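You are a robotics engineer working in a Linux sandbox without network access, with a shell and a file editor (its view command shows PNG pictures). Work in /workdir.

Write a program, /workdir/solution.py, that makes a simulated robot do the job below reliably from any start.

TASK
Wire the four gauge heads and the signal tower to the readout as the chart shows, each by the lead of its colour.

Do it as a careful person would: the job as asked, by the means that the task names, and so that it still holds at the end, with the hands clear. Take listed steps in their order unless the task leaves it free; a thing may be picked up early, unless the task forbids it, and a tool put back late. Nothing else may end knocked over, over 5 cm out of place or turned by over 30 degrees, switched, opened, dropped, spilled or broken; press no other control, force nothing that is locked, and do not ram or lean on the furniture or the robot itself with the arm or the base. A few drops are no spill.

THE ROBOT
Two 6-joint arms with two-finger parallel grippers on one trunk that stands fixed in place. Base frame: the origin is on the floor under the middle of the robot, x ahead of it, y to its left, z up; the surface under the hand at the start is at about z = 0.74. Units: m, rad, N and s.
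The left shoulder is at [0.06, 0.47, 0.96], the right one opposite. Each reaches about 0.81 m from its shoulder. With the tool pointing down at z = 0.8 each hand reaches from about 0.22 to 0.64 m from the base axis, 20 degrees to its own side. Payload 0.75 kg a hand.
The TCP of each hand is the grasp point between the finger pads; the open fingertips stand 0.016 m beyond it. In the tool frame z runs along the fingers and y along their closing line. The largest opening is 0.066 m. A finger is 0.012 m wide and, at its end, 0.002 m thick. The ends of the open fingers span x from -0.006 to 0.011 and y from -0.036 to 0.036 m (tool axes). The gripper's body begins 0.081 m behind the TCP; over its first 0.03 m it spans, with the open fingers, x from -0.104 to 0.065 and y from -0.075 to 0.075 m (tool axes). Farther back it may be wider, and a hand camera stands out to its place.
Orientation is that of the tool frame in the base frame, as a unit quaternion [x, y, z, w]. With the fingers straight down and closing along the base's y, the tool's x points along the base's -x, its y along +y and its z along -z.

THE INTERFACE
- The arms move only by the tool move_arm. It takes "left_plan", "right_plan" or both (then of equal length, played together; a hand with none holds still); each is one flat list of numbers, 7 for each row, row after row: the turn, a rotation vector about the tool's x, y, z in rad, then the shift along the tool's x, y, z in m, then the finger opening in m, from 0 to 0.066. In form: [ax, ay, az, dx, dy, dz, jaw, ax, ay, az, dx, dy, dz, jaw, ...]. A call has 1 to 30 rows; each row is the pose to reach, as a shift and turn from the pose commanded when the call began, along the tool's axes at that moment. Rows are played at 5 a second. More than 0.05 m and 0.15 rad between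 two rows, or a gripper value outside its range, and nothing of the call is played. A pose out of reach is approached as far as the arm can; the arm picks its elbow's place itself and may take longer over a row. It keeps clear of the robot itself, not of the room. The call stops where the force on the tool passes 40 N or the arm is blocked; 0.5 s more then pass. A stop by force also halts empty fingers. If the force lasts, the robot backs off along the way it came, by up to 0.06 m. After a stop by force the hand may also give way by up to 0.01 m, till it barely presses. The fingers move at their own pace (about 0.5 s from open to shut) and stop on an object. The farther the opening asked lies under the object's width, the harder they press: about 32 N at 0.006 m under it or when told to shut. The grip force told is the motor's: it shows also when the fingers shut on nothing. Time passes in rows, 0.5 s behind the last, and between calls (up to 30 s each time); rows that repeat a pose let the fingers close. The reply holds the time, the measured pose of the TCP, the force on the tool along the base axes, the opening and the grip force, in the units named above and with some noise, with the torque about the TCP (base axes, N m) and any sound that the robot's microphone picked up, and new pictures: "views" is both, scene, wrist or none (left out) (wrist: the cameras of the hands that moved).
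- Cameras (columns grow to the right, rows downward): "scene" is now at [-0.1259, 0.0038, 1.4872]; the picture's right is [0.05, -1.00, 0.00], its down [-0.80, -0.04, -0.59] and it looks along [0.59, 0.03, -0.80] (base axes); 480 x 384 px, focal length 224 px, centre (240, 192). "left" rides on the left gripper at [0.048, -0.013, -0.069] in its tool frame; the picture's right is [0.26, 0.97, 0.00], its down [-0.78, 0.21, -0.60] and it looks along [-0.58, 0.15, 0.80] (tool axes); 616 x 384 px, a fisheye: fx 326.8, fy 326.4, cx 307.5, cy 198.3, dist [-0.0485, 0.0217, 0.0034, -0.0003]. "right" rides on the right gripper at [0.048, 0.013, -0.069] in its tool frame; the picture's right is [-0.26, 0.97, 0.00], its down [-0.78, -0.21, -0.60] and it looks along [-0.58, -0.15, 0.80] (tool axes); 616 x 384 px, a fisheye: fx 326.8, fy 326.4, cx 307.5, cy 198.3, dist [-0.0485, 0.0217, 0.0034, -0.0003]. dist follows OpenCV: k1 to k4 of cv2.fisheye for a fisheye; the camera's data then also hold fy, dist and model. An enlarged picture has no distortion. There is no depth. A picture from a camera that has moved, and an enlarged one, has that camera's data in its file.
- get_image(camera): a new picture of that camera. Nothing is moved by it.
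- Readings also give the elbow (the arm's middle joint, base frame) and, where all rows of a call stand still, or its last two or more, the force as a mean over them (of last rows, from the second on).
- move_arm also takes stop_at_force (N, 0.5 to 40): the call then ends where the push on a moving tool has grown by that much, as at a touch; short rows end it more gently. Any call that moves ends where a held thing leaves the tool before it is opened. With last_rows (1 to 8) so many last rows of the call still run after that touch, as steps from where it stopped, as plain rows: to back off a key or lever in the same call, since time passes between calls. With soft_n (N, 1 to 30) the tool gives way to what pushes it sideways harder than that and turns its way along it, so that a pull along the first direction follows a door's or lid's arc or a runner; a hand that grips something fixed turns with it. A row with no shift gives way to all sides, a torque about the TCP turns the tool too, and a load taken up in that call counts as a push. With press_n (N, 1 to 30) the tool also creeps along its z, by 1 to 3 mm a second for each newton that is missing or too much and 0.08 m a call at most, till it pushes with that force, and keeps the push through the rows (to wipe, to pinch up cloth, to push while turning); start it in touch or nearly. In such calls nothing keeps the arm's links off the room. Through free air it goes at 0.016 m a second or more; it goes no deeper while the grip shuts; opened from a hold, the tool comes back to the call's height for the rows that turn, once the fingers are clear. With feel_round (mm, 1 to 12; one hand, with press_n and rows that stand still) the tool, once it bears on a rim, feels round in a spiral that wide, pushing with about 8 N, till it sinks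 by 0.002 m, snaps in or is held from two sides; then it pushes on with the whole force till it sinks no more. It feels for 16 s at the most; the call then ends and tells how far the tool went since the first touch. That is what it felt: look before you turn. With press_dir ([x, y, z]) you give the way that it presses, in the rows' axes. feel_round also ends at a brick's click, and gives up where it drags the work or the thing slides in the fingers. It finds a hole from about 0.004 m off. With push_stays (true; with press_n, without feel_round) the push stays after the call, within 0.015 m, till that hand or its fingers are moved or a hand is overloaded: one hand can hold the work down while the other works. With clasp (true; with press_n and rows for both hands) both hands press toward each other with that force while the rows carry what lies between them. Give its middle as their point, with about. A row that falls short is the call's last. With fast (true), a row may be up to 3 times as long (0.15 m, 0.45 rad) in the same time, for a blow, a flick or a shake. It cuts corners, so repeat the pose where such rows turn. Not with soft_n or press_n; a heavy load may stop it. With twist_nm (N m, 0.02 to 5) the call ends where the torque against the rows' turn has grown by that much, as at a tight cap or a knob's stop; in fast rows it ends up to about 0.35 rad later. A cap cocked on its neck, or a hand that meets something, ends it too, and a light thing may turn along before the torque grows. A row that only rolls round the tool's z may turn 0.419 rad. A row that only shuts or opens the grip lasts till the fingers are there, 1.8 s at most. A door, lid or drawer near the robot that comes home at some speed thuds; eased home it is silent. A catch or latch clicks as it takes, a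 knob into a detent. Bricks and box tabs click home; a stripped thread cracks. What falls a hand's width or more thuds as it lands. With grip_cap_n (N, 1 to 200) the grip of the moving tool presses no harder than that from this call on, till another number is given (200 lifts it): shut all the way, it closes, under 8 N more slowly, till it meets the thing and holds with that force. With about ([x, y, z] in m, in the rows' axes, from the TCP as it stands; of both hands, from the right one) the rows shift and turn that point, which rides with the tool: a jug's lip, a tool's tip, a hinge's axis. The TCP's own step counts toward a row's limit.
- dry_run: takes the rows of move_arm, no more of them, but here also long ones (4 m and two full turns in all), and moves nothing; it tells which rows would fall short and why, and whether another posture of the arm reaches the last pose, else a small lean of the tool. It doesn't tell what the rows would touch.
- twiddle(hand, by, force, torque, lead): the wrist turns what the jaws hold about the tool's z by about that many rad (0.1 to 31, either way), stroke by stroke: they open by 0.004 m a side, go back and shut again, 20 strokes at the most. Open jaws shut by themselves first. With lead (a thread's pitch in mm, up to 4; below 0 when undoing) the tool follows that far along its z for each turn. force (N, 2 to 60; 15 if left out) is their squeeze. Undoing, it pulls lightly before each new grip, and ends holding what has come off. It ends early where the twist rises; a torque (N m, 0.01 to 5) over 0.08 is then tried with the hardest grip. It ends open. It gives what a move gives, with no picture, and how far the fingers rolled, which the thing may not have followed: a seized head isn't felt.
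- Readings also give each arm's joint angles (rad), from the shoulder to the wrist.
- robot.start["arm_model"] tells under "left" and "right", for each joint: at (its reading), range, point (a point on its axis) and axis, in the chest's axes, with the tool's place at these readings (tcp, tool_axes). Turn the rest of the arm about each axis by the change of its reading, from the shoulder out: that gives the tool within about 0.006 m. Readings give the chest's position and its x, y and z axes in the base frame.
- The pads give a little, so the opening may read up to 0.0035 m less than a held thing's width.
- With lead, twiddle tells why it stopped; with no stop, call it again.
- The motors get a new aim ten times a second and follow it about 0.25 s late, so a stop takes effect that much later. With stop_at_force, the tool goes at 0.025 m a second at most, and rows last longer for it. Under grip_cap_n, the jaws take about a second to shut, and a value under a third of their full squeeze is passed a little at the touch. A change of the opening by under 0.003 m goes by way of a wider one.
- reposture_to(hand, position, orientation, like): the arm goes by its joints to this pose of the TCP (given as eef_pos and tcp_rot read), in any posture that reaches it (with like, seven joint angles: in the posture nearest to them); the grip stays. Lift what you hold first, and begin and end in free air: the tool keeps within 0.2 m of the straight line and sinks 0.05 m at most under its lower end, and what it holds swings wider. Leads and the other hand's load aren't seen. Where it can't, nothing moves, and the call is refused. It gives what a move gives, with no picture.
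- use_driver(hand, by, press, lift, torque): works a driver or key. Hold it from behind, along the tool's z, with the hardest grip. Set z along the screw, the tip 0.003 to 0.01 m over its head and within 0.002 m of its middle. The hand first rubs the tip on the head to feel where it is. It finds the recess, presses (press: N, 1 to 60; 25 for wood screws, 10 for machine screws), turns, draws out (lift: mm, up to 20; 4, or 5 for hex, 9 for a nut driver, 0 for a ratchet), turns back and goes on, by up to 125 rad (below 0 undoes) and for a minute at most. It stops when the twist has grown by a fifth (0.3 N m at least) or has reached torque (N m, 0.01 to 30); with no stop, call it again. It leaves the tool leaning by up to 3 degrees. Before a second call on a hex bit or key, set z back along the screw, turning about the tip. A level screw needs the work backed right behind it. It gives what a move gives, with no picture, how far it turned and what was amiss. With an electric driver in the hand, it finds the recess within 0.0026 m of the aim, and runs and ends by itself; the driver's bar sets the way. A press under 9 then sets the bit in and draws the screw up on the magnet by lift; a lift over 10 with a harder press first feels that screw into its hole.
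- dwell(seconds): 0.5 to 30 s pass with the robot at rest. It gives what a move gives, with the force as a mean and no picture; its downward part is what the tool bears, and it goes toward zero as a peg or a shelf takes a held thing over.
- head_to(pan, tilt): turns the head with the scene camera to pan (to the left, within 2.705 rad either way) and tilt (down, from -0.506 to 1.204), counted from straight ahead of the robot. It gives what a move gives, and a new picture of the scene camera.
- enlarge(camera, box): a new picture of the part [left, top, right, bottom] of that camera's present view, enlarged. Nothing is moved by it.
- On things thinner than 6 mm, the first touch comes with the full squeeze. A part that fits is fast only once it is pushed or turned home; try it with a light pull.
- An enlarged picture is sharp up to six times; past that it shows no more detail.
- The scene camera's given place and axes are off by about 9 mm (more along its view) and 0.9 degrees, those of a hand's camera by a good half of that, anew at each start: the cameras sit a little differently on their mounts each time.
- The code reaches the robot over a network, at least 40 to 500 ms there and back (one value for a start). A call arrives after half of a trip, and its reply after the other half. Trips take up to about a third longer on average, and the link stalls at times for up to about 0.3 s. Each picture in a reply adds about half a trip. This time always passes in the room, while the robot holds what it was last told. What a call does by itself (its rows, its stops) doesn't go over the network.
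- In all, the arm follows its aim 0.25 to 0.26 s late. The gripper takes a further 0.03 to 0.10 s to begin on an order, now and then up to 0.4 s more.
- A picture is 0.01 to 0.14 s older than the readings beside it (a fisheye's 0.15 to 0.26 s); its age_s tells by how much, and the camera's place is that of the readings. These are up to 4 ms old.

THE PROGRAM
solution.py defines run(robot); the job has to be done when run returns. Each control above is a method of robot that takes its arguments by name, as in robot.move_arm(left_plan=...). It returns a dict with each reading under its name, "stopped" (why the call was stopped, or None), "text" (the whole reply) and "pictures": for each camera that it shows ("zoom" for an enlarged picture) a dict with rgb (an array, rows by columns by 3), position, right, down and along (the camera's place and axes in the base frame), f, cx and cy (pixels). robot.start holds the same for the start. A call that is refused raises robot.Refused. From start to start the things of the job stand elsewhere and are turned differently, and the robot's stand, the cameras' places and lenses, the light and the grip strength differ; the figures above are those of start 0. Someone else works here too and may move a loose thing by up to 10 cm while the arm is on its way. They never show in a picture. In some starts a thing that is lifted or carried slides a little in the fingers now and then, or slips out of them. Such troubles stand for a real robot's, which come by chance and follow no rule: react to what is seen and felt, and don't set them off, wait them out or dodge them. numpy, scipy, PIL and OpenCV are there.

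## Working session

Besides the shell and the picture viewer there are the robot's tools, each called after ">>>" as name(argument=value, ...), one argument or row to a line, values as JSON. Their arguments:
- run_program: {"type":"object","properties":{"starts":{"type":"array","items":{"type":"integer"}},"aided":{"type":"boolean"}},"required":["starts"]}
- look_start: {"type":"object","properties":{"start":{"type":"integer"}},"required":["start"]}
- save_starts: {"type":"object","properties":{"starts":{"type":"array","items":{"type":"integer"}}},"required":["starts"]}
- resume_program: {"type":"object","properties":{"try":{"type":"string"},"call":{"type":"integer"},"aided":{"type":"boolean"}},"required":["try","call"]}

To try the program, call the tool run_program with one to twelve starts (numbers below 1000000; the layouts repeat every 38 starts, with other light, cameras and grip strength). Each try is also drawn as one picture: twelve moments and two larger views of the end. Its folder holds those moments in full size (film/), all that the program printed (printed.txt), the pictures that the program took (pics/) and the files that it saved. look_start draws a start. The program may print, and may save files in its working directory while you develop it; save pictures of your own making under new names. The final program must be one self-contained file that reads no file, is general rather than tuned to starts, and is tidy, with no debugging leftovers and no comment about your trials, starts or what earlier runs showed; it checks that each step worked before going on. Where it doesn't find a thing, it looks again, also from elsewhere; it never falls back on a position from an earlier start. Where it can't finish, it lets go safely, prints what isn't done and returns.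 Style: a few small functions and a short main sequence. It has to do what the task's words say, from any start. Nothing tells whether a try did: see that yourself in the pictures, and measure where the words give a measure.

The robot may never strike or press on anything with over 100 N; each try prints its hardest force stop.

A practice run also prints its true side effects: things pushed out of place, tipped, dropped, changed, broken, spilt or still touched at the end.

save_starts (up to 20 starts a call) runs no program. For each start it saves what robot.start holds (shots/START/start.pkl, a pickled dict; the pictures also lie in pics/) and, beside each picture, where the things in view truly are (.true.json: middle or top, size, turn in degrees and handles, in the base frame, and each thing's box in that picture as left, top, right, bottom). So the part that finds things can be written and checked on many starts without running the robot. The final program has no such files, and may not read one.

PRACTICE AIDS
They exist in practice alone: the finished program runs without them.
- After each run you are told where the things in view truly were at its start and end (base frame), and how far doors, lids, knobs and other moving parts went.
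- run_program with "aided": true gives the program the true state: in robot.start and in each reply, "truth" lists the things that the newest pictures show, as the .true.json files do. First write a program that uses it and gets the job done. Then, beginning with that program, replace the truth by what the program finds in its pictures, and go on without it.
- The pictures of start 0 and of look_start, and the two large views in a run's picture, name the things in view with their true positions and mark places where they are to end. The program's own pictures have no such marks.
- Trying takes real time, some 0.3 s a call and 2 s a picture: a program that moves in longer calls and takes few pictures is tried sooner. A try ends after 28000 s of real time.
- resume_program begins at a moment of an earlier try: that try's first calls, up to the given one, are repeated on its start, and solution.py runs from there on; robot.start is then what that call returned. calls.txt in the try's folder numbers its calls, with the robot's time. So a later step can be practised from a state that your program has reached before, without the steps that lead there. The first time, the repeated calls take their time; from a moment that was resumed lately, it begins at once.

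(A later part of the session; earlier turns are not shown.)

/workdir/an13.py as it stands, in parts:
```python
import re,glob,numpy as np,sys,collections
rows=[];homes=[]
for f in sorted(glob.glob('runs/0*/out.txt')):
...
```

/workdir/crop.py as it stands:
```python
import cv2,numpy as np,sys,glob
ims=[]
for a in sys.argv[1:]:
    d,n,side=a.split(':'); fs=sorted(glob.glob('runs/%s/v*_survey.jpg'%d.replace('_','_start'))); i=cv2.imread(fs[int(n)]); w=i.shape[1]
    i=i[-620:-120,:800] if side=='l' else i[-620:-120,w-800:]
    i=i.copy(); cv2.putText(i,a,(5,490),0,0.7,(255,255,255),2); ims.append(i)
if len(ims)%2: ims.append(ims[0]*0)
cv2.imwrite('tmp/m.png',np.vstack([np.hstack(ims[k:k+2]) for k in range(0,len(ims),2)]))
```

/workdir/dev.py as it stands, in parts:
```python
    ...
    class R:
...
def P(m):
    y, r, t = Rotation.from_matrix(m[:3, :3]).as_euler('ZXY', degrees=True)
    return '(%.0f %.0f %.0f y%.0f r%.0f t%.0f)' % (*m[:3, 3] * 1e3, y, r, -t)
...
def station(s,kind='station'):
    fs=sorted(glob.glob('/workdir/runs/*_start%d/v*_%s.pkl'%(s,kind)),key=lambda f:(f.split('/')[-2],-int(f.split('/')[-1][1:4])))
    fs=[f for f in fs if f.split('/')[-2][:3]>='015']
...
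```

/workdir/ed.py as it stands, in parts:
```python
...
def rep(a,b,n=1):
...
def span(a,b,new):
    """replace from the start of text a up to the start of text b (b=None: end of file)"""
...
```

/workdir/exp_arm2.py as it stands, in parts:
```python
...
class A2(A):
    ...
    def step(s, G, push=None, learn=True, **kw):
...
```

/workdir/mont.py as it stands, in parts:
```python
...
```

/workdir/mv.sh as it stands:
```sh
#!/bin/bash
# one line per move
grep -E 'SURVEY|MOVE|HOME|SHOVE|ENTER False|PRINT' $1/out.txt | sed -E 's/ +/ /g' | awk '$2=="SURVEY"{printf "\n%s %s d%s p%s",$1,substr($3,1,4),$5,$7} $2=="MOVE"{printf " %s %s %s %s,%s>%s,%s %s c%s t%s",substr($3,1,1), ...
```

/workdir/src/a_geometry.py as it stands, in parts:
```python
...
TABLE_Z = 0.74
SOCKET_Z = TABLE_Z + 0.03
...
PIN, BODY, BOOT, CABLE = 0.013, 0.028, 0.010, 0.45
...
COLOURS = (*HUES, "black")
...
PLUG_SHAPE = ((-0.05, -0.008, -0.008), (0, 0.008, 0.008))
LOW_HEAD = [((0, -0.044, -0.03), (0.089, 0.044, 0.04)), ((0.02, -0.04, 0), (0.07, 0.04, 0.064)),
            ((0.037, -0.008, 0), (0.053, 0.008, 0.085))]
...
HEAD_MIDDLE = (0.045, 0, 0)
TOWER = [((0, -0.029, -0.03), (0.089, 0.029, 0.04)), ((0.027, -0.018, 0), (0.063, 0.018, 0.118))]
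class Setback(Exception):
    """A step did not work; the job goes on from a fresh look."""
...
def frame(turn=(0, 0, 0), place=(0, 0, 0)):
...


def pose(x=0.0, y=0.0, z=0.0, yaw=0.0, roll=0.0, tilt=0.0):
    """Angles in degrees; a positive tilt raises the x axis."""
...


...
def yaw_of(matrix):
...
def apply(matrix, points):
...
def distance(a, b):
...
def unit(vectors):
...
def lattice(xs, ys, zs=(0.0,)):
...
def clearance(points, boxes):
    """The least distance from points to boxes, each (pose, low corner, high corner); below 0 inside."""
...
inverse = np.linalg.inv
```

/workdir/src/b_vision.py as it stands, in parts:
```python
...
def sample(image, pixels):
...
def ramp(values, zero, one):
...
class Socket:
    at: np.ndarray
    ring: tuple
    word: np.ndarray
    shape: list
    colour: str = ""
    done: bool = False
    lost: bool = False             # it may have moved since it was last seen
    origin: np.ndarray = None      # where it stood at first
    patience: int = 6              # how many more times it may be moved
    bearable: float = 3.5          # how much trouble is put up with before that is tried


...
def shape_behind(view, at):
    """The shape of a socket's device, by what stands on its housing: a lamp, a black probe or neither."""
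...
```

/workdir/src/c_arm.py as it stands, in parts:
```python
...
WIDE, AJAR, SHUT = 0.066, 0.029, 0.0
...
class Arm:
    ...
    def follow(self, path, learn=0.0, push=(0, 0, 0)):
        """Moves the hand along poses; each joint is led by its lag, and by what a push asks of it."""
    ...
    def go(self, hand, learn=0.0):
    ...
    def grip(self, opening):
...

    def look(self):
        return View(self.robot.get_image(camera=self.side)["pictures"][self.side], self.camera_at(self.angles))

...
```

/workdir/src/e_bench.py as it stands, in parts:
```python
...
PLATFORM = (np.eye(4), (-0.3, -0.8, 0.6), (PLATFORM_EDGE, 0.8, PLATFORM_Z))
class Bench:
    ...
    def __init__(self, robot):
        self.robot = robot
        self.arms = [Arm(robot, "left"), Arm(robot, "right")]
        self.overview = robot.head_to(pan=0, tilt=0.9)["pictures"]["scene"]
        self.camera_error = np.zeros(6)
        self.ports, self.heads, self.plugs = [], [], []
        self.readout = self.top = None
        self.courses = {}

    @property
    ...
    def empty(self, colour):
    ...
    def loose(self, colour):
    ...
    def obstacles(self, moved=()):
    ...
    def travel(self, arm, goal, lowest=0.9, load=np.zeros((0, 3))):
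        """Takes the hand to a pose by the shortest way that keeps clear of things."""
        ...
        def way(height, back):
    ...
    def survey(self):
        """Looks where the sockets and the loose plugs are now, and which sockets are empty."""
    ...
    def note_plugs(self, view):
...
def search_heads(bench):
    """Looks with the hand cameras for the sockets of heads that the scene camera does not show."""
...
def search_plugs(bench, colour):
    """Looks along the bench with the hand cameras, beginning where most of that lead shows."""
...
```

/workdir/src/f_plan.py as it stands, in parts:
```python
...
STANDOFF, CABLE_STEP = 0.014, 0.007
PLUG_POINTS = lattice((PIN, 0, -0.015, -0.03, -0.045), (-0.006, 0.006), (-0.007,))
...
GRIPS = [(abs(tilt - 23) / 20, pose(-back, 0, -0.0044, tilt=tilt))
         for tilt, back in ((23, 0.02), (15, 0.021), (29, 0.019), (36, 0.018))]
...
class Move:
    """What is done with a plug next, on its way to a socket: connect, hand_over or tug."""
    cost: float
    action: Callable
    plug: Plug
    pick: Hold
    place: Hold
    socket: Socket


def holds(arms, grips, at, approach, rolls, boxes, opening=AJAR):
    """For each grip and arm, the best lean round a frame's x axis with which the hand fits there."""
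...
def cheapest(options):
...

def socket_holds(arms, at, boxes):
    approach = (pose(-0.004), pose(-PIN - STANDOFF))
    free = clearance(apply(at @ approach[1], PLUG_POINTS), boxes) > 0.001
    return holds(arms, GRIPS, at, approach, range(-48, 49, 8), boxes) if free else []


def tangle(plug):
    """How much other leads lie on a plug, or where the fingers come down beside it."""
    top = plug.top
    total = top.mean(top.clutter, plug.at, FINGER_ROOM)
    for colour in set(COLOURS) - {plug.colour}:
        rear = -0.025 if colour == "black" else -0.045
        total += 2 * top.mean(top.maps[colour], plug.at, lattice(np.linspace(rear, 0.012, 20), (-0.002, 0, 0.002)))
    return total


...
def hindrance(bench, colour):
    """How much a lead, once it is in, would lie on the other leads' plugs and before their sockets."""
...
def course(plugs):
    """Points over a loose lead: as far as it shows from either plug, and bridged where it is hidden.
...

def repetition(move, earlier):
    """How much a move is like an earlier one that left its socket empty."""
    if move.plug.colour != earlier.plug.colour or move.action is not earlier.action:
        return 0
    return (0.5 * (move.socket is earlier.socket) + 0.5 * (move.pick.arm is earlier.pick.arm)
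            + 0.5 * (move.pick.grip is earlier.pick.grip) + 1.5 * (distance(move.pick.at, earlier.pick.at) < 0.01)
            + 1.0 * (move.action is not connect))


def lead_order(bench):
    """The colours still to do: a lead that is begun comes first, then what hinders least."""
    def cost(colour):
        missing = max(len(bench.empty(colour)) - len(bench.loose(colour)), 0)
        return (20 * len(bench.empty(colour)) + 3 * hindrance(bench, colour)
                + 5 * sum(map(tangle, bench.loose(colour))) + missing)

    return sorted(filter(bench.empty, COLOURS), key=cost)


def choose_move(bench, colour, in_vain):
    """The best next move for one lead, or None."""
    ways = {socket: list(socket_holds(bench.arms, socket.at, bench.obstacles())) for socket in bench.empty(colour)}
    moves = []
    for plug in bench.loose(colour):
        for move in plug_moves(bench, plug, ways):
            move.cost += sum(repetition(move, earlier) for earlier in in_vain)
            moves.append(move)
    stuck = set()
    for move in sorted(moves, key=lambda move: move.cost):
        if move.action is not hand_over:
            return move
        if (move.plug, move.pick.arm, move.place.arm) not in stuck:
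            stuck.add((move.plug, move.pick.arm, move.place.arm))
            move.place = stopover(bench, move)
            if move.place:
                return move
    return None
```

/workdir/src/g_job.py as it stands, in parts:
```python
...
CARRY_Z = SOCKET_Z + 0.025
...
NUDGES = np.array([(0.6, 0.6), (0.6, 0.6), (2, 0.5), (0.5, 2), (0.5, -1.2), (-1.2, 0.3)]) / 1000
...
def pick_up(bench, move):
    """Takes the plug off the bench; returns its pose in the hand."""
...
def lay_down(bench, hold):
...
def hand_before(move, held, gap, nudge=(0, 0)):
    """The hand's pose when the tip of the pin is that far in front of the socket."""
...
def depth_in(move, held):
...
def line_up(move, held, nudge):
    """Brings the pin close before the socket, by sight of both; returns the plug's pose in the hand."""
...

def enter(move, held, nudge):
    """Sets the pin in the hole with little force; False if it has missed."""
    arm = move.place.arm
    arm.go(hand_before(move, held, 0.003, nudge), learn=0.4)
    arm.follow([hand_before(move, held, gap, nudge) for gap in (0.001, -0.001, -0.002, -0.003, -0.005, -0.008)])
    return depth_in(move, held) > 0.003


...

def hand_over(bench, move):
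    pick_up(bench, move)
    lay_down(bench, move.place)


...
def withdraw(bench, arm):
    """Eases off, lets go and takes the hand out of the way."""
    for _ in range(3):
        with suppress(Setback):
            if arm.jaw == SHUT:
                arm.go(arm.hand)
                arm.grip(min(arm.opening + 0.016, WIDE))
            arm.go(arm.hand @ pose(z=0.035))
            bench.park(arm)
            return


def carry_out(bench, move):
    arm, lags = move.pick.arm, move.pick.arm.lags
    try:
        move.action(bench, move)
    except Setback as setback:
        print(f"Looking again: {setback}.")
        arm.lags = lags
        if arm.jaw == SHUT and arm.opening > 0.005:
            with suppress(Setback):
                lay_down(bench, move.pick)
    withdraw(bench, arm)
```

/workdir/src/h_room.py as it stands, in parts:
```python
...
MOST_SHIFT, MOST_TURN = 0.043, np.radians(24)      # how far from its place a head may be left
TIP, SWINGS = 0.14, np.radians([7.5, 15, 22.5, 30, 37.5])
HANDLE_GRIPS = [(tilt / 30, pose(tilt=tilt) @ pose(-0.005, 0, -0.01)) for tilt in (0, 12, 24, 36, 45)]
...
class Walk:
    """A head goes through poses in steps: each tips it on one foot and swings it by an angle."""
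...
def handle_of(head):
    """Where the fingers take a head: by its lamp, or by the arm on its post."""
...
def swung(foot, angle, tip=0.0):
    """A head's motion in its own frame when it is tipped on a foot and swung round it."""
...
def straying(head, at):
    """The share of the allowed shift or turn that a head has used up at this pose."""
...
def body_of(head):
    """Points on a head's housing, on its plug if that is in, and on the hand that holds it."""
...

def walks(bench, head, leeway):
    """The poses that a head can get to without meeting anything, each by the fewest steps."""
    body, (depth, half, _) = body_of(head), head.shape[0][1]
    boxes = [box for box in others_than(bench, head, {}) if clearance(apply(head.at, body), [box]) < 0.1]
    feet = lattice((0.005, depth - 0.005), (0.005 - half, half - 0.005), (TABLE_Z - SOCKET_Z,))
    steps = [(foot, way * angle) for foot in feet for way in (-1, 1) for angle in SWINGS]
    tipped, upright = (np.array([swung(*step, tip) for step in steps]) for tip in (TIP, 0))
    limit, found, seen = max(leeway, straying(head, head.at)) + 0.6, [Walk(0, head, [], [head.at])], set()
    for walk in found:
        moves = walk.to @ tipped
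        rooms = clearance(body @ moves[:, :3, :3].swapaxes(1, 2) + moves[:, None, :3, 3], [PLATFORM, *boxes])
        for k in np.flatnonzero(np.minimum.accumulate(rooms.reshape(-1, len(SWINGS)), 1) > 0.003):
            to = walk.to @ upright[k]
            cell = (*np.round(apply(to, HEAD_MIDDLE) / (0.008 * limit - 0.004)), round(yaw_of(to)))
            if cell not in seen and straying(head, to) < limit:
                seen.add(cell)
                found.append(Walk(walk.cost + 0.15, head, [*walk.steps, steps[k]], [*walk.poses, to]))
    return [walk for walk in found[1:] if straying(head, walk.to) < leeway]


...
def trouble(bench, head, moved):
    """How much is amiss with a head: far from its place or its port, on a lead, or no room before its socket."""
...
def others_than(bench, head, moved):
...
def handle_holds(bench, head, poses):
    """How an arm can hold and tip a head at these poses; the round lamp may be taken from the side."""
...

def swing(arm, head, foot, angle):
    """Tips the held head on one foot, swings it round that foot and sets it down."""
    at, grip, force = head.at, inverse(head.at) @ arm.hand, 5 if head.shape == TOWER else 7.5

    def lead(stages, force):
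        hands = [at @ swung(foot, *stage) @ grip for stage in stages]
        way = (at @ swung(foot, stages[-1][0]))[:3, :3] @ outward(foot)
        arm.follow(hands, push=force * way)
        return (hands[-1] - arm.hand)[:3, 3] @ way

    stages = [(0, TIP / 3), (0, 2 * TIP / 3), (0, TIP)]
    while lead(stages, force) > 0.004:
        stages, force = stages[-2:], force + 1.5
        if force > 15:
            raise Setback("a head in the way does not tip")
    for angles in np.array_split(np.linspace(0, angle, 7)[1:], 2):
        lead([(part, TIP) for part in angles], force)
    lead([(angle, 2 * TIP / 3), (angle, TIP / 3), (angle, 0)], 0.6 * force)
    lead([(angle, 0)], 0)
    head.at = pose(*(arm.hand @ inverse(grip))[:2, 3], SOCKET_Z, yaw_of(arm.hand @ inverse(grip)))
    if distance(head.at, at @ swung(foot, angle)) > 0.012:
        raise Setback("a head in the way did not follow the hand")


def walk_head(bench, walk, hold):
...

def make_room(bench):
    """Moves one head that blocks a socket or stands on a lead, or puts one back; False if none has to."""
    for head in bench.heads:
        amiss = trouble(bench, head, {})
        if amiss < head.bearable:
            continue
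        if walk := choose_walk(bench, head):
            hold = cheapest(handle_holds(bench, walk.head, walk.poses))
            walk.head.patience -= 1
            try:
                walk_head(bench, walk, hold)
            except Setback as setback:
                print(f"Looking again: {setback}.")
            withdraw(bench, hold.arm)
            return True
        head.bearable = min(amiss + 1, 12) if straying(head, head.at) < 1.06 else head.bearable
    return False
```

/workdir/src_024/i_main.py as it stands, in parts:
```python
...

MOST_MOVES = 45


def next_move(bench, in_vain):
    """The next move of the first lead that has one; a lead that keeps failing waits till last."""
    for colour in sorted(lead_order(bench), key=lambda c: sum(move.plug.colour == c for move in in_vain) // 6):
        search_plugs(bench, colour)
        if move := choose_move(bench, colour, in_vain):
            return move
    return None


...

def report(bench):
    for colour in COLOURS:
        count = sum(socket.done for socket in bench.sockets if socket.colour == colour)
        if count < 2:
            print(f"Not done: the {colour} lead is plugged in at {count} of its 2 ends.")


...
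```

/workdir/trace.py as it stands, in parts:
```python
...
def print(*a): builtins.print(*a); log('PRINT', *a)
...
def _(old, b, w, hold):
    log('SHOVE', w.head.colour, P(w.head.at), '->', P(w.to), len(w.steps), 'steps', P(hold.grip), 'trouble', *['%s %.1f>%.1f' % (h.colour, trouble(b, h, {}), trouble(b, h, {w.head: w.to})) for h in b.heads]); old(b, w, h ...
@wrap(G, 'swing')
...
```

```bash
cd /workdir && cp -r src src_027 && cat > tmp/e.py <<'E'
from ed import *
span('def socket_holds','def tangle','''def socket_holds(arms, at, boxes):
    """How a hand fits before a socket; it costs more where the push would swing the arm round its shoulder."""
    approach = (pose(-0.004), pose(-PIN - STANDOFF))
    if clearance(apply(at @ approach[1], PLUG_POINTS), boxes) > 0.001:
        for hold in holds(arms, GRIPS, at, approach, range(-48, 49, 8), boxes):
            hold.cost += 2 * ramp(abs(apply(inverse(at), hold.arm.points[0])[1]), 0.5, 0.65)
            yield hold


''')
span('def enter(','def hand_over','''def off_line(move, hand):
    """How far the hand is beside the line along which it should push to that pose."""
    return np.linalg.norm(np.cross((move.place.arm.hand - hand)[:3, 3], move.socket.at[:3, 0]))


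def enter(move, held, nudge):
    """Sets the pin in the hole with little force; False if it has missed."""
    arm = move.place.arm
    arm.go(hand_before(move, held, 0.003, nudge), learn=0.4)
    path = [hand_before(move, held, gap, nudge) for gap in (0.001, -0.001, -0.002, -0.003, -0.005, -0.008)]
    for force in (0, 1.5, 3, 4.5):
        arm.follow(path[-2:] if force else path, push=force * unit((path[-1] - arm.hand)[:3, 3]))
        if depth_in(move, held) > (0.003 if off_line(move, path[-1]) < 0.0025 else -0.001):
            break
    return depth_in(move, held) > 0.003


def push_home(move, held):
    """Pushes harder and harder till the click, bearing down a little so that the device stays."""
    arm, axis = move.place.arm, move.socket.at[:3, 0]
    path = [frame(place=(PIN - short - depth_in(move, held)) * axis) @ arm.hand for short in (0.004, 0)]
    for force in (7, 9.5, 12, 14, 16, 18, 21):
        with suppress(Setback):
            arm.follow(path, push=force * (axis - (0, 0, 0.25)))
        if arm.clicked:
            return
        if not arm.aim_known or off_line(move, path[-1]) > 0.0035 or depth_in(move, held) > PIN + 0.006:
            break
    raise Setback(f"the {move.socket.colour} plug did not click")


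def back_off(move, held):
    """Draws the pin out; a plug that does not come along is let go."""
    move.place.arm.go(hand_before(move, held, STANDOFF))
    if depth_in(move, held) > -0.006:
        move.place.arm.release()


def connect(bench, move):
    arm, socket, held = move.place.arm, move.socket, pick_up(bench, move)
    bench.travel(arm, hand_before(move, held, STANDOFF), CARRY_Z, apply(held, PLUG_POINTS))
    for nudge in NUDGES:
        try:
            held, move.arrived = line_up(move, held, nudge), True
            if enter(move, held, nudge):
                push_home(move, held)
                socket.at[:2, 3], socket.done = (arm.hand @ held)[:2, 3], True
                return
        finally:
            if not socket.done:
                back_off(move, held)
    raise Setback(f"the {socket.colour} plug did not find its socket")


''')
rep('''            if arm.jaw == SHUT:
                arm.go(arm.hand)
                arm.grip(min(arm.opening + 0.016, WIDE))
''','''            arm.release()
''')
rep('''    def look(self):''','''    def release(self):
        """Eases off and lets go."""
        if self.jaw == SHUT:
            self.go(self.hand)
            self.grip(min(self.opening + 0.016, WIDE))

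    def look(self):''')
rep('"""Eases off, lets go and takes the hand out of the way."""','"""Lets go and takes the hand out of the way."""')
rep('''    place: Hold
    socket: Socket
''','''    place: Hold
    socket: Socket
    arrived: bool = False          # the plug got as far as the socket's mouth
''')
span('def repetition','def lead_order','''def repetition(move, earlier):
    """How much a move is like an earlier one that left its socket empty."""
    if earlier.arrived and move.socket is earlier.socket:
        return 2 if move.action is tug else (
            0.5 + (move.place.arm is earlier.place.arm) + 0.5 * (move.place.grip is earlier.place.grip))
    if earlier.arrived or move.plug.colour != earlier.plug.colour or move.action is not earlier.action:
        return 0
    return (0.5 * (move.socket is earlier.socket) + 0.5 * (move.pick.arm is earlier.pick.arm)
            + 0.5 * (move.pick.grip is earlier.pick.grip) + 1.5 * (distance(move.pick.at, earlier.pick.at) < 0.01)
            + 1.0 * (move.action is not connect))


''')
E
PYTHONPATH=. python3 tmp/e.py
cat > t29.py <<'E'
from dev import *
for s in map(int,sys.argv[1:]):
    b,v=station(s)
    for h in b.heads: h.origin=h.at.copy(); h.shape=TOWER if h.colour=='black' else shape_behind(v,h.at)
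    b.top=b.note_plugs(v)
    b.courses={c:course(b.loose(c)) for c in COLOURS if len(b.loose(c))==2}
    H={h.colour:h for h in b.heads}
    print(s,' '.join('%s %s %.1f'%(h.colour,P(h.at)[:-7],trouble(b,h,{})) for h in b.heads[2:]),flush=True)
    for w in (H['red'],H['black']):
        t=time.time()
        W=walks(b,w,2.4); R=[]
        for k in W:
            hold=cheapest(socket_holds(b.arms,k.to if w is H['black'] else H['black'].at,b.obstacles({w:k.to})))
            if hold:
                gap=min(clearance(c,[(k.to,*w.shape[0])]) for c in b.courses.values())
                R.append((straying(w,k.to),hold.cost,gap,k))
        for lim in (1,1.5,2,2.4):
            r=sorted([x for x in R if x[0]<lim and x[2]>-0.002],key=lambda x:x[1]+0.15*len(x[3].steps))
            r=next((x for x in r if any(handle_holds(b,w,x[3].poses))),None)
            if r: print('    ',w.colour,lim,'stray %.2f cost %.1f gap %.0f'%(r[0],r[1],r[2]*1e3),P(r[3].to),len(r[3].steps))
        print('     n',len(W),'%.0fs'%(time.time()-t),flush=True)
E
(python3 t29.py 3 8 10 11 16 18 > tmp/a.txt 2>&1 &  python3 t29.py 19 20 21 22 26 > tmp/b.txt 2>&1; wait); cat tmp/a.txt tmp/b.txt
```

```text
3 green (482 -134 770 y-5  0.0 black (649 -249 770 y37  25.2 red (513 -253 770 y0  0.0
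     red 1 stray 0.78 cost 0.4 gap 35 (483 -253 770 y15 r0 t-0) 2
     red 1.5 stray 1.39 cost 0.1 gap 5 (458 -259 770 y23 r0 t-0) 3
     red 2 stray 1.56 cost 0.2 gap 21 (491 -275 770 y38 r0 t-0) 2
     red 2.4 stray 1.56 cost 0.2 gap 21 (491 -275 770 y38 r0 t-0) 2
     n 706 7s
     n 1097 18s
8 green (496 -280 770 y-0  0.0 black (591 -393 770 y-11  39.1 red (466 -396 770 y2  0.8
     red 2 stray 1.84 cost 1.7 gap 32 (471 -463 770 y-13 r0 t-0) 3
     red 2.4 stray 2.28 cost 0.1 gap 7 (461 -466 770 y-36 r0 t-0) 3
     n 720 5s
     black 1 stray 0.96 cost 1.2 gap 180 (619 -441 770 y12 r0 t-0) 2
     black 1.5 stray 1.35 cost 0.1 gap 169 (612 -471 770 y19 r0 t-0) 3
     black 2 stray 1.87 cost 0.0 gap 136 (586 -459 770 y34 r0 t-0) 2
     black 2.4 stray 2.19 cost 0.0 gap 137 (590 -470 770 y42 r0 t-0) 2
     n 992 9s
10 green (550 -177 770 y-2  0.0 red (491 -293 770 y-9  0.0 black (635 -331 770 y-14  28.3
     red 1 stray 0.93 cost 1.4 gap 1 (477 -255 770 y-9 r0 t-0) 3
     red 1.5 stray 0.93 cost 1.4 gap 1 (477 -255 770 y-9 r0 t-0) 3
     red 2 stray 0.93 cost 1.4 gap 1 (477 -255 770 y-9 r0 t-0) 3
     red 2.4 stray 2.30 cost 0.6 gap 17 (485 -374 770 y-31 r0 t-0) 4
     n 892 9s
     black 1 stray 0.94 cost 0.3 gap 170 (643 -364 770 y9 r0 t-0) 1
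     black 1.5 stray 1.25 cost 0.1 gap 149 (624 -374 770 y16 r0 t-0) 1
     black 2 stray 1.56 cost 0.0 gap 147 (625 -386 770 y24 r0 t-0) 1
     black 2.4 stray 1.56 cost 0.0 gap 147 (625 -386 770 y24 r0 t-0) 1
     n 1172 14s
11 green (577 -73 770 y-12  0.2 red (578 -198 770 y-2  0.0 black (691 -245 770 y2  27.0
     red 1 stray 0.95 cost 0.4 gap 22 (543 -199 770 y20 r0 t-0) 2
     red 1.5 stray 1.00 cost 0.3 gap 36 (547 -162 770 y-10 r0 t-0) 3
     red 2 stray 1.87 cost 0.2 gap 7 (541 -213 770 y43 r0 t-0) 3
     red 2.4 stray 1.87 cost 0.2 gap 7 (541 -213 770 y43 r0 t-0) 3
     n 604 5s
     n 1057 17s
16 green (495 -207 770 y4  0.1 red (417 -317 770 y6  0.0 black (527 -376 770 y-4  4.4
     red 1 stray 0.72 cost 0.1 gap 2 (408 -287 770 y6 r0 t-0) 2
     red 1.5 stray 0.72 cost 0.1 gap 2 (408 -287 770 y6 r0 t-0) 2
     red 2 stray 1.87 cost 0.1 gap 0 (425 -310 770 y51 r0 t-0) 2
     red 2.4 stray 1.87 cost 0.1 gap 0 (425 -310 770 y51 r0 t-0) 2
     n 778 14s
     black 1 stray 0.94 cost 0.0 gap 142 (522 -410 770 y18 r0 t-0) 1
     black 1.5 stray 0.94 cost 0.0 gap 142 (522 -410 770 y18 r0 t-0) 1
     black 2 stray 0.94 cost 0.0 gap 142 (522 -410 770 y18 r0 t-0) 1
     black 2.4 stray 0.94 cost 0.0 gap 142 (522 -410 770 y18 r0 t-0) 1
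     n 1105 18s
18 green (519 -182 770 y-3  0.0 red (535 -300 770 y-3  0.0 black (651 -330 770 y-4  34.9
     red 1.5 stray 1.31 cost 1.0 gap 2 (485 -267 770 y-18 r0 t-0) 3
     red 2 stray 1.31 cost 1.0 gap 2 (485 -267 770 y-18 r0 t-0) 3
     red 2.4 stray 1.31 cost 1.0 gap 2 (485 -267 770 y-18 r0 t-0) 3
     n 593 4s
     black 1 stray 0.94 cost 0.1 gap 166 (645 -374 770 y18 r0 t-0) 2
     black 1.5 stray 0.94 cost 0.1 gap 166 (645 -374 770 y18 r0 t-0) 2
     black 2 stray 0.94 cost 0.1 gap 166 (645 -374 770 y18 r0 t-0) 2
     black 2.4 stray 0.94 cost 0.1 gap 166 (645 -374 770 y18 r0 t-0) 2
     n 1032 11s
19 green (530 -200 770 y0  0.1 black (623 -301 770 y-17  38.3 red (497 -313 770 y3  0.0
     red 2 stray 1.99 cost 1.5 gap 20 (497 -366 770 y-42 r0 t-0) 4
     red 2.4 stray 2.21 cost 0.4 gap 58 (528 -409 770 y11 r0 t-0) 4
     n 717 5s
     black 1.5 stray 1.34 cost 0.1 gap 142 (616 -381 770 y13 r0 t-0) 3
     black 2 stray 1.87 cost 0.0 gap 130 (608 -395 770 y28 r0 t-0) 3
     black 2.4 stray 2.19 cost 0.0 gap 124 (604 -396 770 y35 r0 t-0) 3
     n 936 8s
20 green (520 -287 770 y-5  0.0 red (520 -402 770 y2  0.0 black (630 -418 770 y1  37.1
     red 1.5 stray 1.38 cost 1.3 gap 20 (467 -366 770 y-21 r0 t-0) 3
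     red 2 stray 1.38 cost 1.3 gap 20 (467 -366 770 y-21 r0 t-0) 3
     red 2.4 stray 1.38 cost 1.3 gap 20 (467 -366 770 y-21 r0 t-0) 3
     n 560 3s
     black 1 stray 0.94 cost 0.1 gap 187 (625 -472 770 y23 r0 t-0) 2
     black 1.5 stray 1.25 cost 0.1 gap 185 (630 -463 770 y31 r0 t-0) 1
     black 2 stray 1.56 cost 0.0 gap 191 (633 -474 770 y38 r0 t-0) 1
     black 2.4 stray 1.56 cost 0.0 gap 191 (633 -474 770 y38 r0 t-0) 1
     n 971 11s
21 green (546 -235 770 y-4  0.6 black (600 -335 770 y-8  36.0 red (479 -348 770 y-3  33.0
     red 2 stray 1.97 cost 0.7 gap 1 (542 -440 770 y34 r0 t-0) 5
     red 2.4 stray 2.28 cost 0.0 gap 1 (528 -451 770 y19 r0 t-0) 4
     n 842 7s
     black 1.5 stray 1.35 cost 0.1 gap 94 (625 -411 770 y22 r0 t-0) 3
     black 2 stray 1.87 cost 0.1 gap 78 (617 -400 770 y37 r0 t-0) 2
     black 2.4 stray 2.19 cost 0.0 gap 63 (603 -412 770 y45 r0 t-0) 2
     n 794 8s
22 green (443 -236 770 y-7  0.0 red (465 -353 770 y-1  0.0 black (582 -361 770 y6  36.9
     red 1.5 stray 1.17 cost 2.0 gap 3 (418 -336 770 y-1 r0 t-0) 2
     red 2 stray 1.17 cost 2.0 gap 3 (418 -336 770 y-1 r0 t-0) 2
     red 2.4 stray 2.37 cost 1.5 gap 4 (443 -411 770 y-54 r0 t-0) 4
     n 602 3s
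     black 1 stray 0.94 cost 0.1 gap 154 (581 -416 770 y28 r0 t-0) 2
     black 1.5 stray 1.25 cost 0.0 gap 155 (585 -417 770 y36 r0 t-0) 2
     black 2 stray 1.56 cost 0.0 gap 157 (590 -417 770 y43 r0 t-0) 1
     black 2.4 stray 1.56 cost 0.0 gap 157 (590 -417 770 y43 r0 t-0) 1
     n 1034 11s
26 green (482 -192 770 y-6  0.0 black (632 -285 770 y-33  31.6 red (503 -303 770 y-2  0.0
     n 619 4s
     black 2 stray 1.97 cost 0.0 gap 163 (612 -397 770 y4 r0 t-0) 3
     black 2.4 stray 2.19 cost 0.0 gap 148 (604 -397 770 y19 r0 t-0) 3
     n 1050 8s
```

```bash
cd /workdir && python3 crop.py 027_21:0:r 027_21:3:r 027_21:4:r 027_21:7:r 027_21:8:r 027_21:10:r; ./mv.sh runs/027_start21 | cut -c1-150
```

```text
[68] v005 d0 p10 shove black
[100] v006 d0 p10 shove black
[127] v007 d0 p10 shove red
[154] v008 d0 p10 r black connect 414,-189>616,-380 r24.0 c1.5 t0.00 !something holds the black plug back.
[182] v017 d0 p10 shove black
[209] v018 d0 p10 shove red !the fingers missed the head in the way.
[226] v019 d0 p10 shove red
[263] v022 d0 p10 shove red
[300] v023 d0 p10 shove red
[333] v024 d0 p10 shove red
[370] v025 d0 p10 r black connect 403,-185>618,-344 r0.0 c3.1 t0.00 True/1
[399] v033 d1 p9 r black connect 456,-169>518,-137 r0.0 c4.0 t0.14 True/1
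[428] v041 d2 p8 r green connect 325,-258>544,-235 r8.0 c1.0 t0.00 True/1
[457] v049 d3 p7 r green connect 280,-256>518,-91 r0.0 c1.7 t0.04 True/1
[486] v057 d4 p6 r red connect 372,41>518,-45 r0.0 c2.5 t0.15 True/1
[515] v065 d5 p5 r red connect 412,59>507,-405 r0.0 c3.9 t0.15 miss miss miss True/1
[566] v085 d6 p4 l yellow connect 423,146>483,183 r0.0 c0.3 t0.00 True/1
[595] v093 d7 p3 l yellow connect 381,137>518,46 r0.0 c0.7 t0.01 True/1
[624] v101 d8 p2 r blue connect 321,24>518,0 r0.0 c0.8 t0.00 False/1 !the blue plug did not click.
[655] v109 d8 p2 r blue connect 331,20>519,1 r0.0 c2.3 t0.00 miss miss True/1
[701] v125 d9 p1 r blue hand_over 281,7>340,120 r0.0 c3.9 t0.01
[723] v129 d9 p1 l blue connect 342,115>452,301 r0.0 c1.7 t0.03 True/1
[752] v137 d10 p0
```

View /workdir/tmp/m.png

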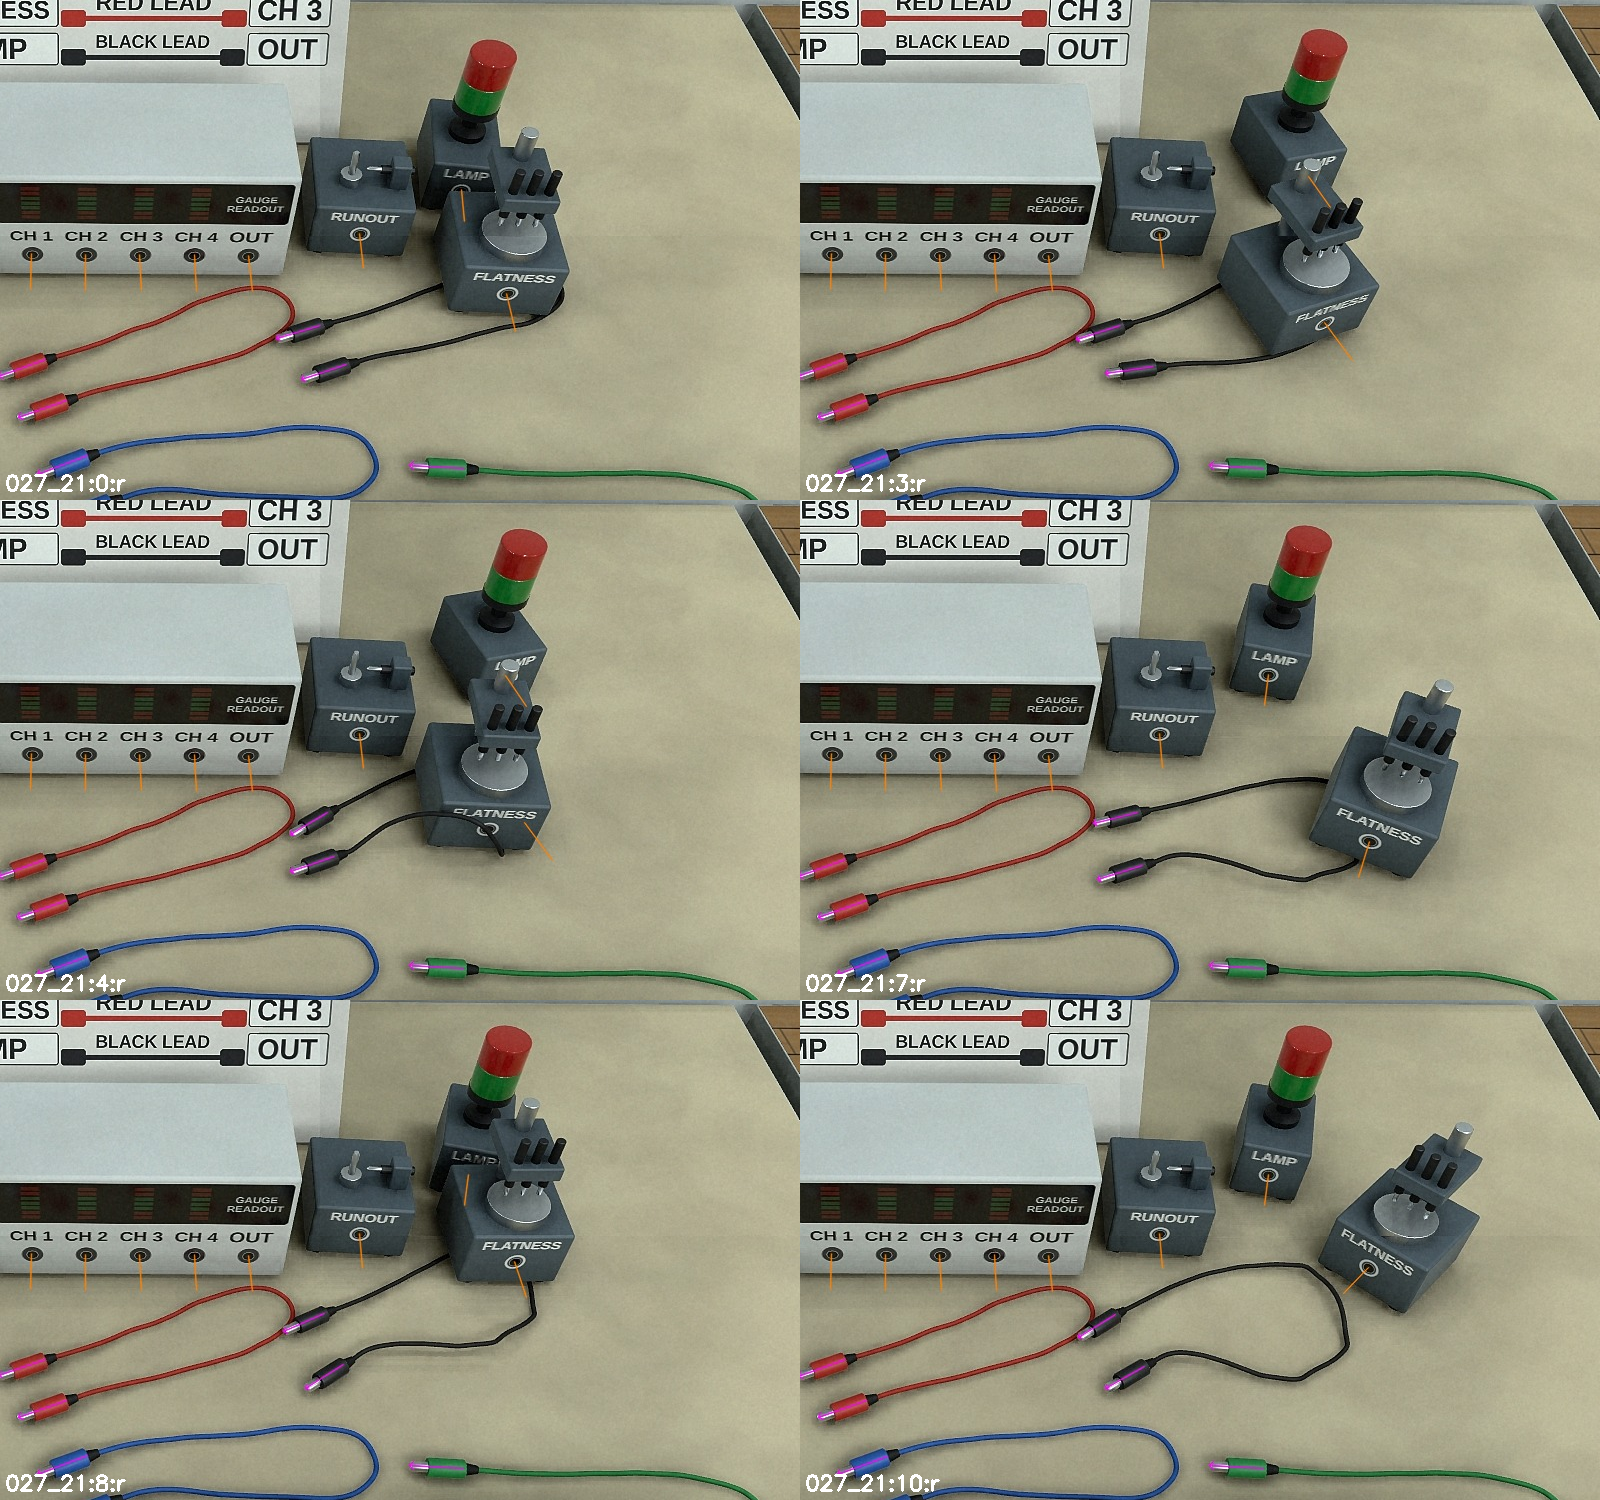

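```bash
cd /workdir && cat > tmp/e.py <<'E'
from ed import *
span('def walks(','def swing(','''def others_than(bench, head):
    return [box for box in bench.obstacles() if box[0] is not head.at]


def misplacement(bench, head, at):
    """How bad a pose is for a head: far from its place or its port, close to a loose plug or on a lead."""
    housing = [(at, *head.shape[0])]
    port = next(port for port in bench.ports if port.colour == head.colour)
    total = np.interp(straying(head, at), (0, 0.7, 1, 1.15, FAR), (0, 0.5, 2.5, 9, 12))
    total += sum(1.5 * ramp(clearance(apply(plug.at, PLUG_POINTS), housing), 0.03, 0.01) for plug in bench.plugs)
    for colour in filter(bench.empty, bench.courses):
        total += np.interp(clearance(bench.courses[colour], housing), (-0.008, -0.001, 0.005, 0.012), (25, 3, 0.7, 0))
    return total + 15 * ramp(distance(at @ pose(-0.05), port.at @ pose(-0.05)) / CABLE, 0.74, 0.9) ** 2


def cramp(bench, head, moved):
    """What it costs to plug in at a head, with some of the heads moved."""
    if head.done:
        return 0
    hold = cheapest(socket_holds(bench.arms, moved.get(head, head.at), bench.obstacles(moved)))
    return 2 * hold.cost if hold else 30


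def walks(bench, head, leeway):
    """The poses that a head can get to without meeting anything, each by the fewest steps."""
    body, (depth, half, _) = body_of(head), head.shape[0][1]
    boxes = others_than(bench, head) + [(s.at, *LEAD_SHAPE) for s in bench.sockets if s.done and s is not head]
    boxes = [box for box in boxes if clearance(apply(head.at, body), [box]) < 0.15]
    feet = lattice((0.005, depth - 0.005), (0.005 - half, half - 0.005), (TABLE_Z - SOCKET_Z,))
    steps = [(foot, way * angle) for foot in feet for way in (-1, 1) for angle in SWINGS]
    tipped, upright = (np.array([swung(*step, tip) for step in steps]) for tip in (TIP, 0))
    limit, found, seen = max(leeway, straying(head, head.at)) + 0.6, [Walk(0, head, [], [head.at])], set()
    for walk in found:
        moves = walk.to @ tipped
        rooms = clearance(body @ moves[:, :3, :3].swapaxes(1, 2) + moves[:, None, :3, 3], [PLATFORM, *boxes])
        for k in np.flatnonzero(np.minimum.accumulate(rooms.reshape(-1, len(SWINGS)), 1) > 0.003):
            to = walk.to @ upright[k]
            cell = (*np.round(apply(to, HEAD_MIDDLE) / (0.008 * limit - 0.004)), round(yaw_of(to)))
            if cell not in seen and straying(head, to) < limit:
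                seen.add(cell)
                found.append(Walk(walk.cost + 0.15, head, [*walk.steps, steps[k]], [*walk.poses, to]))
    before = misplacement(bench, head, head.at)
    for walk in found[1:]:
        if straying(head, walk.to) < leeway:
            walk.cost += 1.5 + misplacement(bench, head, walk.to) - before
            yield walk


def handle_holds(bench, walk):
    """How an arm can hold and tip a head all along its walk; the round lamp may be taken from the side."""
    head, handle, middle = walk.head, handle_of(walk.head), np.array(HEAD_MIDDLE)
    tips = [swung(middle + (way * middle[0], 0, TABLE_Z - SOCKET_Z), 0, TIP) for way in (1, -1)]
    way = [inverse(head.at @ handle) @ at @ tip @ handle for at in walk.poses[::-1] for tip in tips]
    grips = [(cost + abs(yaw) / 100, pose(yaw=yaw) @ grip) for cost, grip in HANDLE_GRIPS
             for yaw in ((0, -30, 30) if head.shape == TOWER else (0,))]
    return holds(bench.arms, grips, head.at @ handle, [*way, pose(z=0.055)], (0,), others_than(bench, head), 0.05)


def choose_walk(bench, troubled):
    """The first walk of the plan that helps a head most, or None.

    A plan moves one or two heads a little, or one so far that it has to be put back later.
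    """
    near = sorted((head for head in bench.heads if distance(head.at, troubled.at) < 0.19),
                  key=lambda head: head is not troubled)
    walkers = [head for head in near if head.shape != LOW_HEAD and head.patience > 0]
    short = [walk for head in walkers for walk in walks(bench, head, 1)]
    long = [walk for head in walkers if head.patience > 3 for walk in walks(bench, head, FAR)]
    pairs = [(a, b) for a, b in itertools.combinations(short, 2) if a.head is not b.head]
    plans = [(walk,) for walk in short + long] + random.Random(0).sample(pairs, min(len(pairs), 8000))
    best, least = None, sum(cramp(bench, head, {}) for head in near)
    for plan in sorted(plans, key=lambda plan: sum(walk.cost for walk in plan)):
        total = sum(walk.cost for walk in plan)
        for head in near:
            total += cramp(bench, head, {walk.head: walk.to for walk in plan}) if total < least else 0
        if total < least and all(any(handle_holds(bench, walk)) for walk in plan):
            best, least = plan[0], total
    return best


''')
span('def make_room',None,'''def make_room(bench):
    """Moves one head that blocks a socket or stands on a lead, or puts one back; False if none has to."""
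    for head in bench.heads:
        if misplacement(bench, head, head.at) + cramp(bench, head, {}) > 3.5 and (walk := choose_walk(bench, head)):
            hold = cheapest(handle_holds(bench, walk))
            walk.head.patience -= 1
            try:
                walk_head(bench, walk, hold)
            except Setback as setback:
                print(f"Looking again: {setback}.")
            withdraw(bench, hold.arm)
            return True
    return False
''')
rep('''    patience: int = 6              # how many more times it may be moved
    bearable: float = 3.5          # how much trouble is put up with before that is tried
''','''    patience: int = 7              # how many more times it may be moved
''')
rep('import re\n','import random\nimport re\n')
rep('''LOW_HEAD = [''','''LEAD_SHAPE = ((-0.08, -0.004, -0.03), (0, 0.004, 0.004))
LOW_HEAD = [''')
rep('''TIP, SWINGS =''','''FAR = 2.4                                          # how many times as far it may go for a while
TIP, SWINGS =''')
span('def next_move','def report','''def move_plug(bench):
    """Makes the next move of the first lead that has one; a lead that keeps failing waits till last."""
    for colour in sorted(lead_order(bench), key=lambda c: sum(move.plug.colour == c for move in bench.in_vain) // 6):
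        search_plugs(bench, colour)
        if move := choose_move(bench, colour):
            carry_out(bench, move)
            return True
    return False


def wire(bench):
    """One step at a time, each after a fresh look; a lead that is begun is finished before a head is moved."""
    for _ in range(MOST_STEPS):
        bench.survey()
        search_heads(bench)
        begun = any(len(bench.empty(colour)) == 1 for colour in COLOURS)
        if not any(step(bench) for step in ((move_plug, make_room) if begun else (make_room, move_plug))):
            return


''')
rep('MOST_MOVES = 45','MOST_STEPS = 50')
rep('def choose_move(bench, colour, in_vain):','def choose_move(bench, colour):')
rep('for earlier in in_vain)','for earlier in bench.in_vain)')
rep('''        self.courses = {}
''','''        self.courses = {}            # where each lead lay before the first plug went in
        self.in_vain = []            # the moves that left their socket empty
''')
rep('''                lay_down(bench, move.pick)
    withdraw(bench, arm)
''','''                lay_down(bench, move.pick)
    if not move.socket.done:
        bench.in_vain.append(move)
    withdraw(bench, arm)
''')
rep('''        return (20 * len(bench.empty(colour)) + 3 * hindrance(bench, colour)''','''        away = any(straying(head, head.at) > 1.15 for head in bench.heads if head.colour == colour)
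        return (30 * len(bench.empty(colour)) + 10 * away + 3 * hindrance(bench, colour)''')
rep('''['%s %.1f>%.1f' % (h.colour, trouble(b, h, {}), trouble(b, h, {w.head: w.to})) for h in b.heads])''','''['%s %.1f+%.1f>%.1f' % (h.colour, misplacement(b, h, h.at), cramp(b, h, {}), cramp(b, h, {w.head: w.to})) for h in b.heads], '%.1f' % w.cost)''')
E
PYTHONPATH=. python3 tmp/e.py
cat > t23.py <<'E'
from dev import *
def T(b): return ' '.join('%s %.1f+%.1f'%(h.colour,misplacement(b,h,h.at),cramp(b,h,{})) for h in b.heads if misplacement(b,h,h.at)+cramp(b,h,{})>0.5)
for s in map(int,sys.argv[1:]):
    try: b,v=station(s)
    except Exception as e: print(s,'none'); continue
    for h in b.heads: h.origin=h.at.copy(); h.shape=TOWER if h.colour=='black' else shape_behind(v,h.at)
    b.top=b.note_plugs(v)
    b.courses={c:course(b.loose(c)) for c in COLOURS if len(b.loose(c))==2}
    print(s,T(b),flush=True)
    for it in range(10):
        t=time.time(); walk=None
        for head in b.heads:
            if walk:=misplacement(b,head,head.at)+cramp(b,head,{})>3.5 and choose_walk(b,head): break
        dt=time.time()-t
        if not walk:
            if dt>1: print('    none %.0fs'%dt)
            if any(straying(h,h.at)>1 for h in b.heads) and b.empty('black'):
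                for k in b.empty('black'): k.done=True
                b.plugs=[p for p in b.plugs if p.colour!='black']; print('    black done'); continue
            break
        print('   ',walk.head.colour,P(walk.head.at),'->',P(walk.to),P(cheapest(handle_holds(b,walk)).grip),len(walk.steps),'steps stray %.2f'%straying(walk.head,walk.to),'%.0fs'%dt,end=' ')
        walk.head.at=walk.to; walk.head.patience-=1
        print(T(b),flush=True)
E
(python3 t23.py 3 8 10 11 16 18 20 22 24 14 > tmp/a.txt 2>&1 &  python3 t23.py 19 21 26 > tmp/b.txt 2>&1; wait); cat tmp/a.txt tmp/b.txt
```

```text
3 black 0.0+30.0
    red (513 -253 770 y0 r0 t-0) -> (485 -233 770 y-15 r0 t-0) (-5 0 -10 y-0 r0 t-0) 2 steps stray 0.70 16s black 0.0+0.9 red 0.5+0.0
8 blue 0.0+30.0 black 0.0+30.0 red 0.7+0.1
    black (591 -393 770 y-11 r0 t-0) -> (606 -449 770 y12 r0 t-0) (-1 0 -11 y-0 r0 t24) 2 steps stray 0.96 73s blue 0.0+30.0 black 2.3+2.8 red 0.7+0.1
    red (466 -396 770 y2 r0 t-0) -> (473 -375 770 y-6 r0 t-0) (-5 0 -10 y-0 r0 t-0) 2 steps stray 0.39 71s blue 0.0+30.0 black 2.3+0.5
    none 55s
10 black 0.0+30.0
    black (635 -331 770 y-14 r0 t-0) -> (642 -373 770 y1 r0 t-0) (2 1 -11 y30 r0 t36) 2 steps stray 0.75 14s black 0.8+0.6
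11 black 0.0+30.0
    red (578 -198 770 y-2 r0 t-0) -> (548 -196 770 y13 r0 t-0) (-1 0 -11 y-0 r0 t24) 2 steps stray 0.78 16s red 1.4+0.0 black 0.0+1.0
16 black 0.0+4.4
    black (527 -376 770 y-4 r0 t-0) -> (522 -398 770 y11 r0 t-0) (-5 0 -10 y-0 r0 t-0) 1 steps stray 0.62 14s black 0.4+0.1
18 yellow 0.0+0.5 black 0.0+30.0
    black (651 -330 770 y-4 r0 t-0) -> (655 -372 770 y11 r0 t-0) (2 1 -11 y30 r0 t36) 2 steps stray 0.70 12s yellow 0.0+0.5 black 0.6+0.5
20 black 0.0+30.0
    black (630 -418 770 y1 r0 t-0) -> (641 -468 770 y16 r0 t-0) (-1 0 -11 y-0 r0 t24) 2 steps stray 0.92 11s black 2.0+0.3
22 blue 25.0+0.0 black 0.0+30.0
    blue (426 321 770 y37 r0 t-0) -> (449 341 770 y22 r0 t-0) (-5 0 -10 y-0 r0 t-0) 2 steps stray 0.70 7s blue 0.9+0.0 black 0.0+30.0
    black (582 -361 770 y6 r0 t-0) -> (581 -416 770 y28 r0 t-0) (-3 0 -11 y-0 r0 t12) 2 steps stray 0.94 12s blue 0.9+0.0 black 2.1+0.2
24 blue 25.0+0.0
    blue (516 370 770 y11 r0 t-0) -> (554 384 770 y-4 r0 t-0) (-5 0 -10 y-0 r0 t-0) 2 steps stray 0.91 6s blue 2.1+0.0
14 
19 blue 25.0+0.0 black 0.0+30.0
    blue (483 336 770 y15 r0 t-0) -> (516 307 770 y15 r0 t-0) (-5 0 -10 y-0 r0 t-0) 2 steps stray 1.01 6s blue 4.8+0.1 black 0.0+30.0
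    black (623 -301 770 y-17 r0 t-0) -> (614 -352 770 y5 r0 t-0) (-0 -0 -11 y30 r0 t24) 2 steps stray 0.94 23s blue 4.8+0.1 black 2.1+30.0
    red (497 -313 770 y3 r0 t-0) -> (503 -295 770 y3 r0 t-0) (-5 0 -10 y-0 r0 t-0) 4 steps stray 0.44 22s blue 4.8+0.1 black 2.1+3.8
    black (614 -352 770 y5 r0 t-0) -> (639 -357 770 y5 r0 t-0) (2 1 -11 y30 r0 t36) 2 steps stray 0.99 19s blue 4.8+0.1 black 2.4+0.8
    none 7s
    black done
    none 7s
21 green 0.0+0.6 black 0.0+30.0 red 25.0+0.0
    red (479 -348 770 y-3 r0 t-0) -> (543 -402 770 y-48 r0 t-0) (-5 0 -10 y-0 r0 t-0) 5 steps stray 2.31 12s red 11.8+0.0
    none 10s
    black done
    red (543 -402 770 y-48 r0 t-0) -> (476 -368 770 y-11 r0 t-0) (-5 0 -10 y-0 r0 t-0) 3 steps stray 0.62 9s 
26 black 0.0+30.0
    black (632 -285 770 y-33 r0 t-0) -> (627 -331 770 y-11 r0 t-0) (-0 -0 -11 y30 r0 t24) 2 steps stray 0.94 38s black 2.1+30.0
    black (627 -331 770 y-11 r0 t-0) -> (671 -297 770 y-33 r0 t-0) (2 1 -11 y30 r0 t36) 2 steps stray 0.95 28s black 2.2+30.0
    red (503 -303 770 y-2 r0 t-0) -> (477 -315 770 y-24 r0 t-0) (-5 0 -10 y-0 r0 t-0) 2 steps stray 0.96 23s black 2.2+0.9 red 2.2+0.0
```

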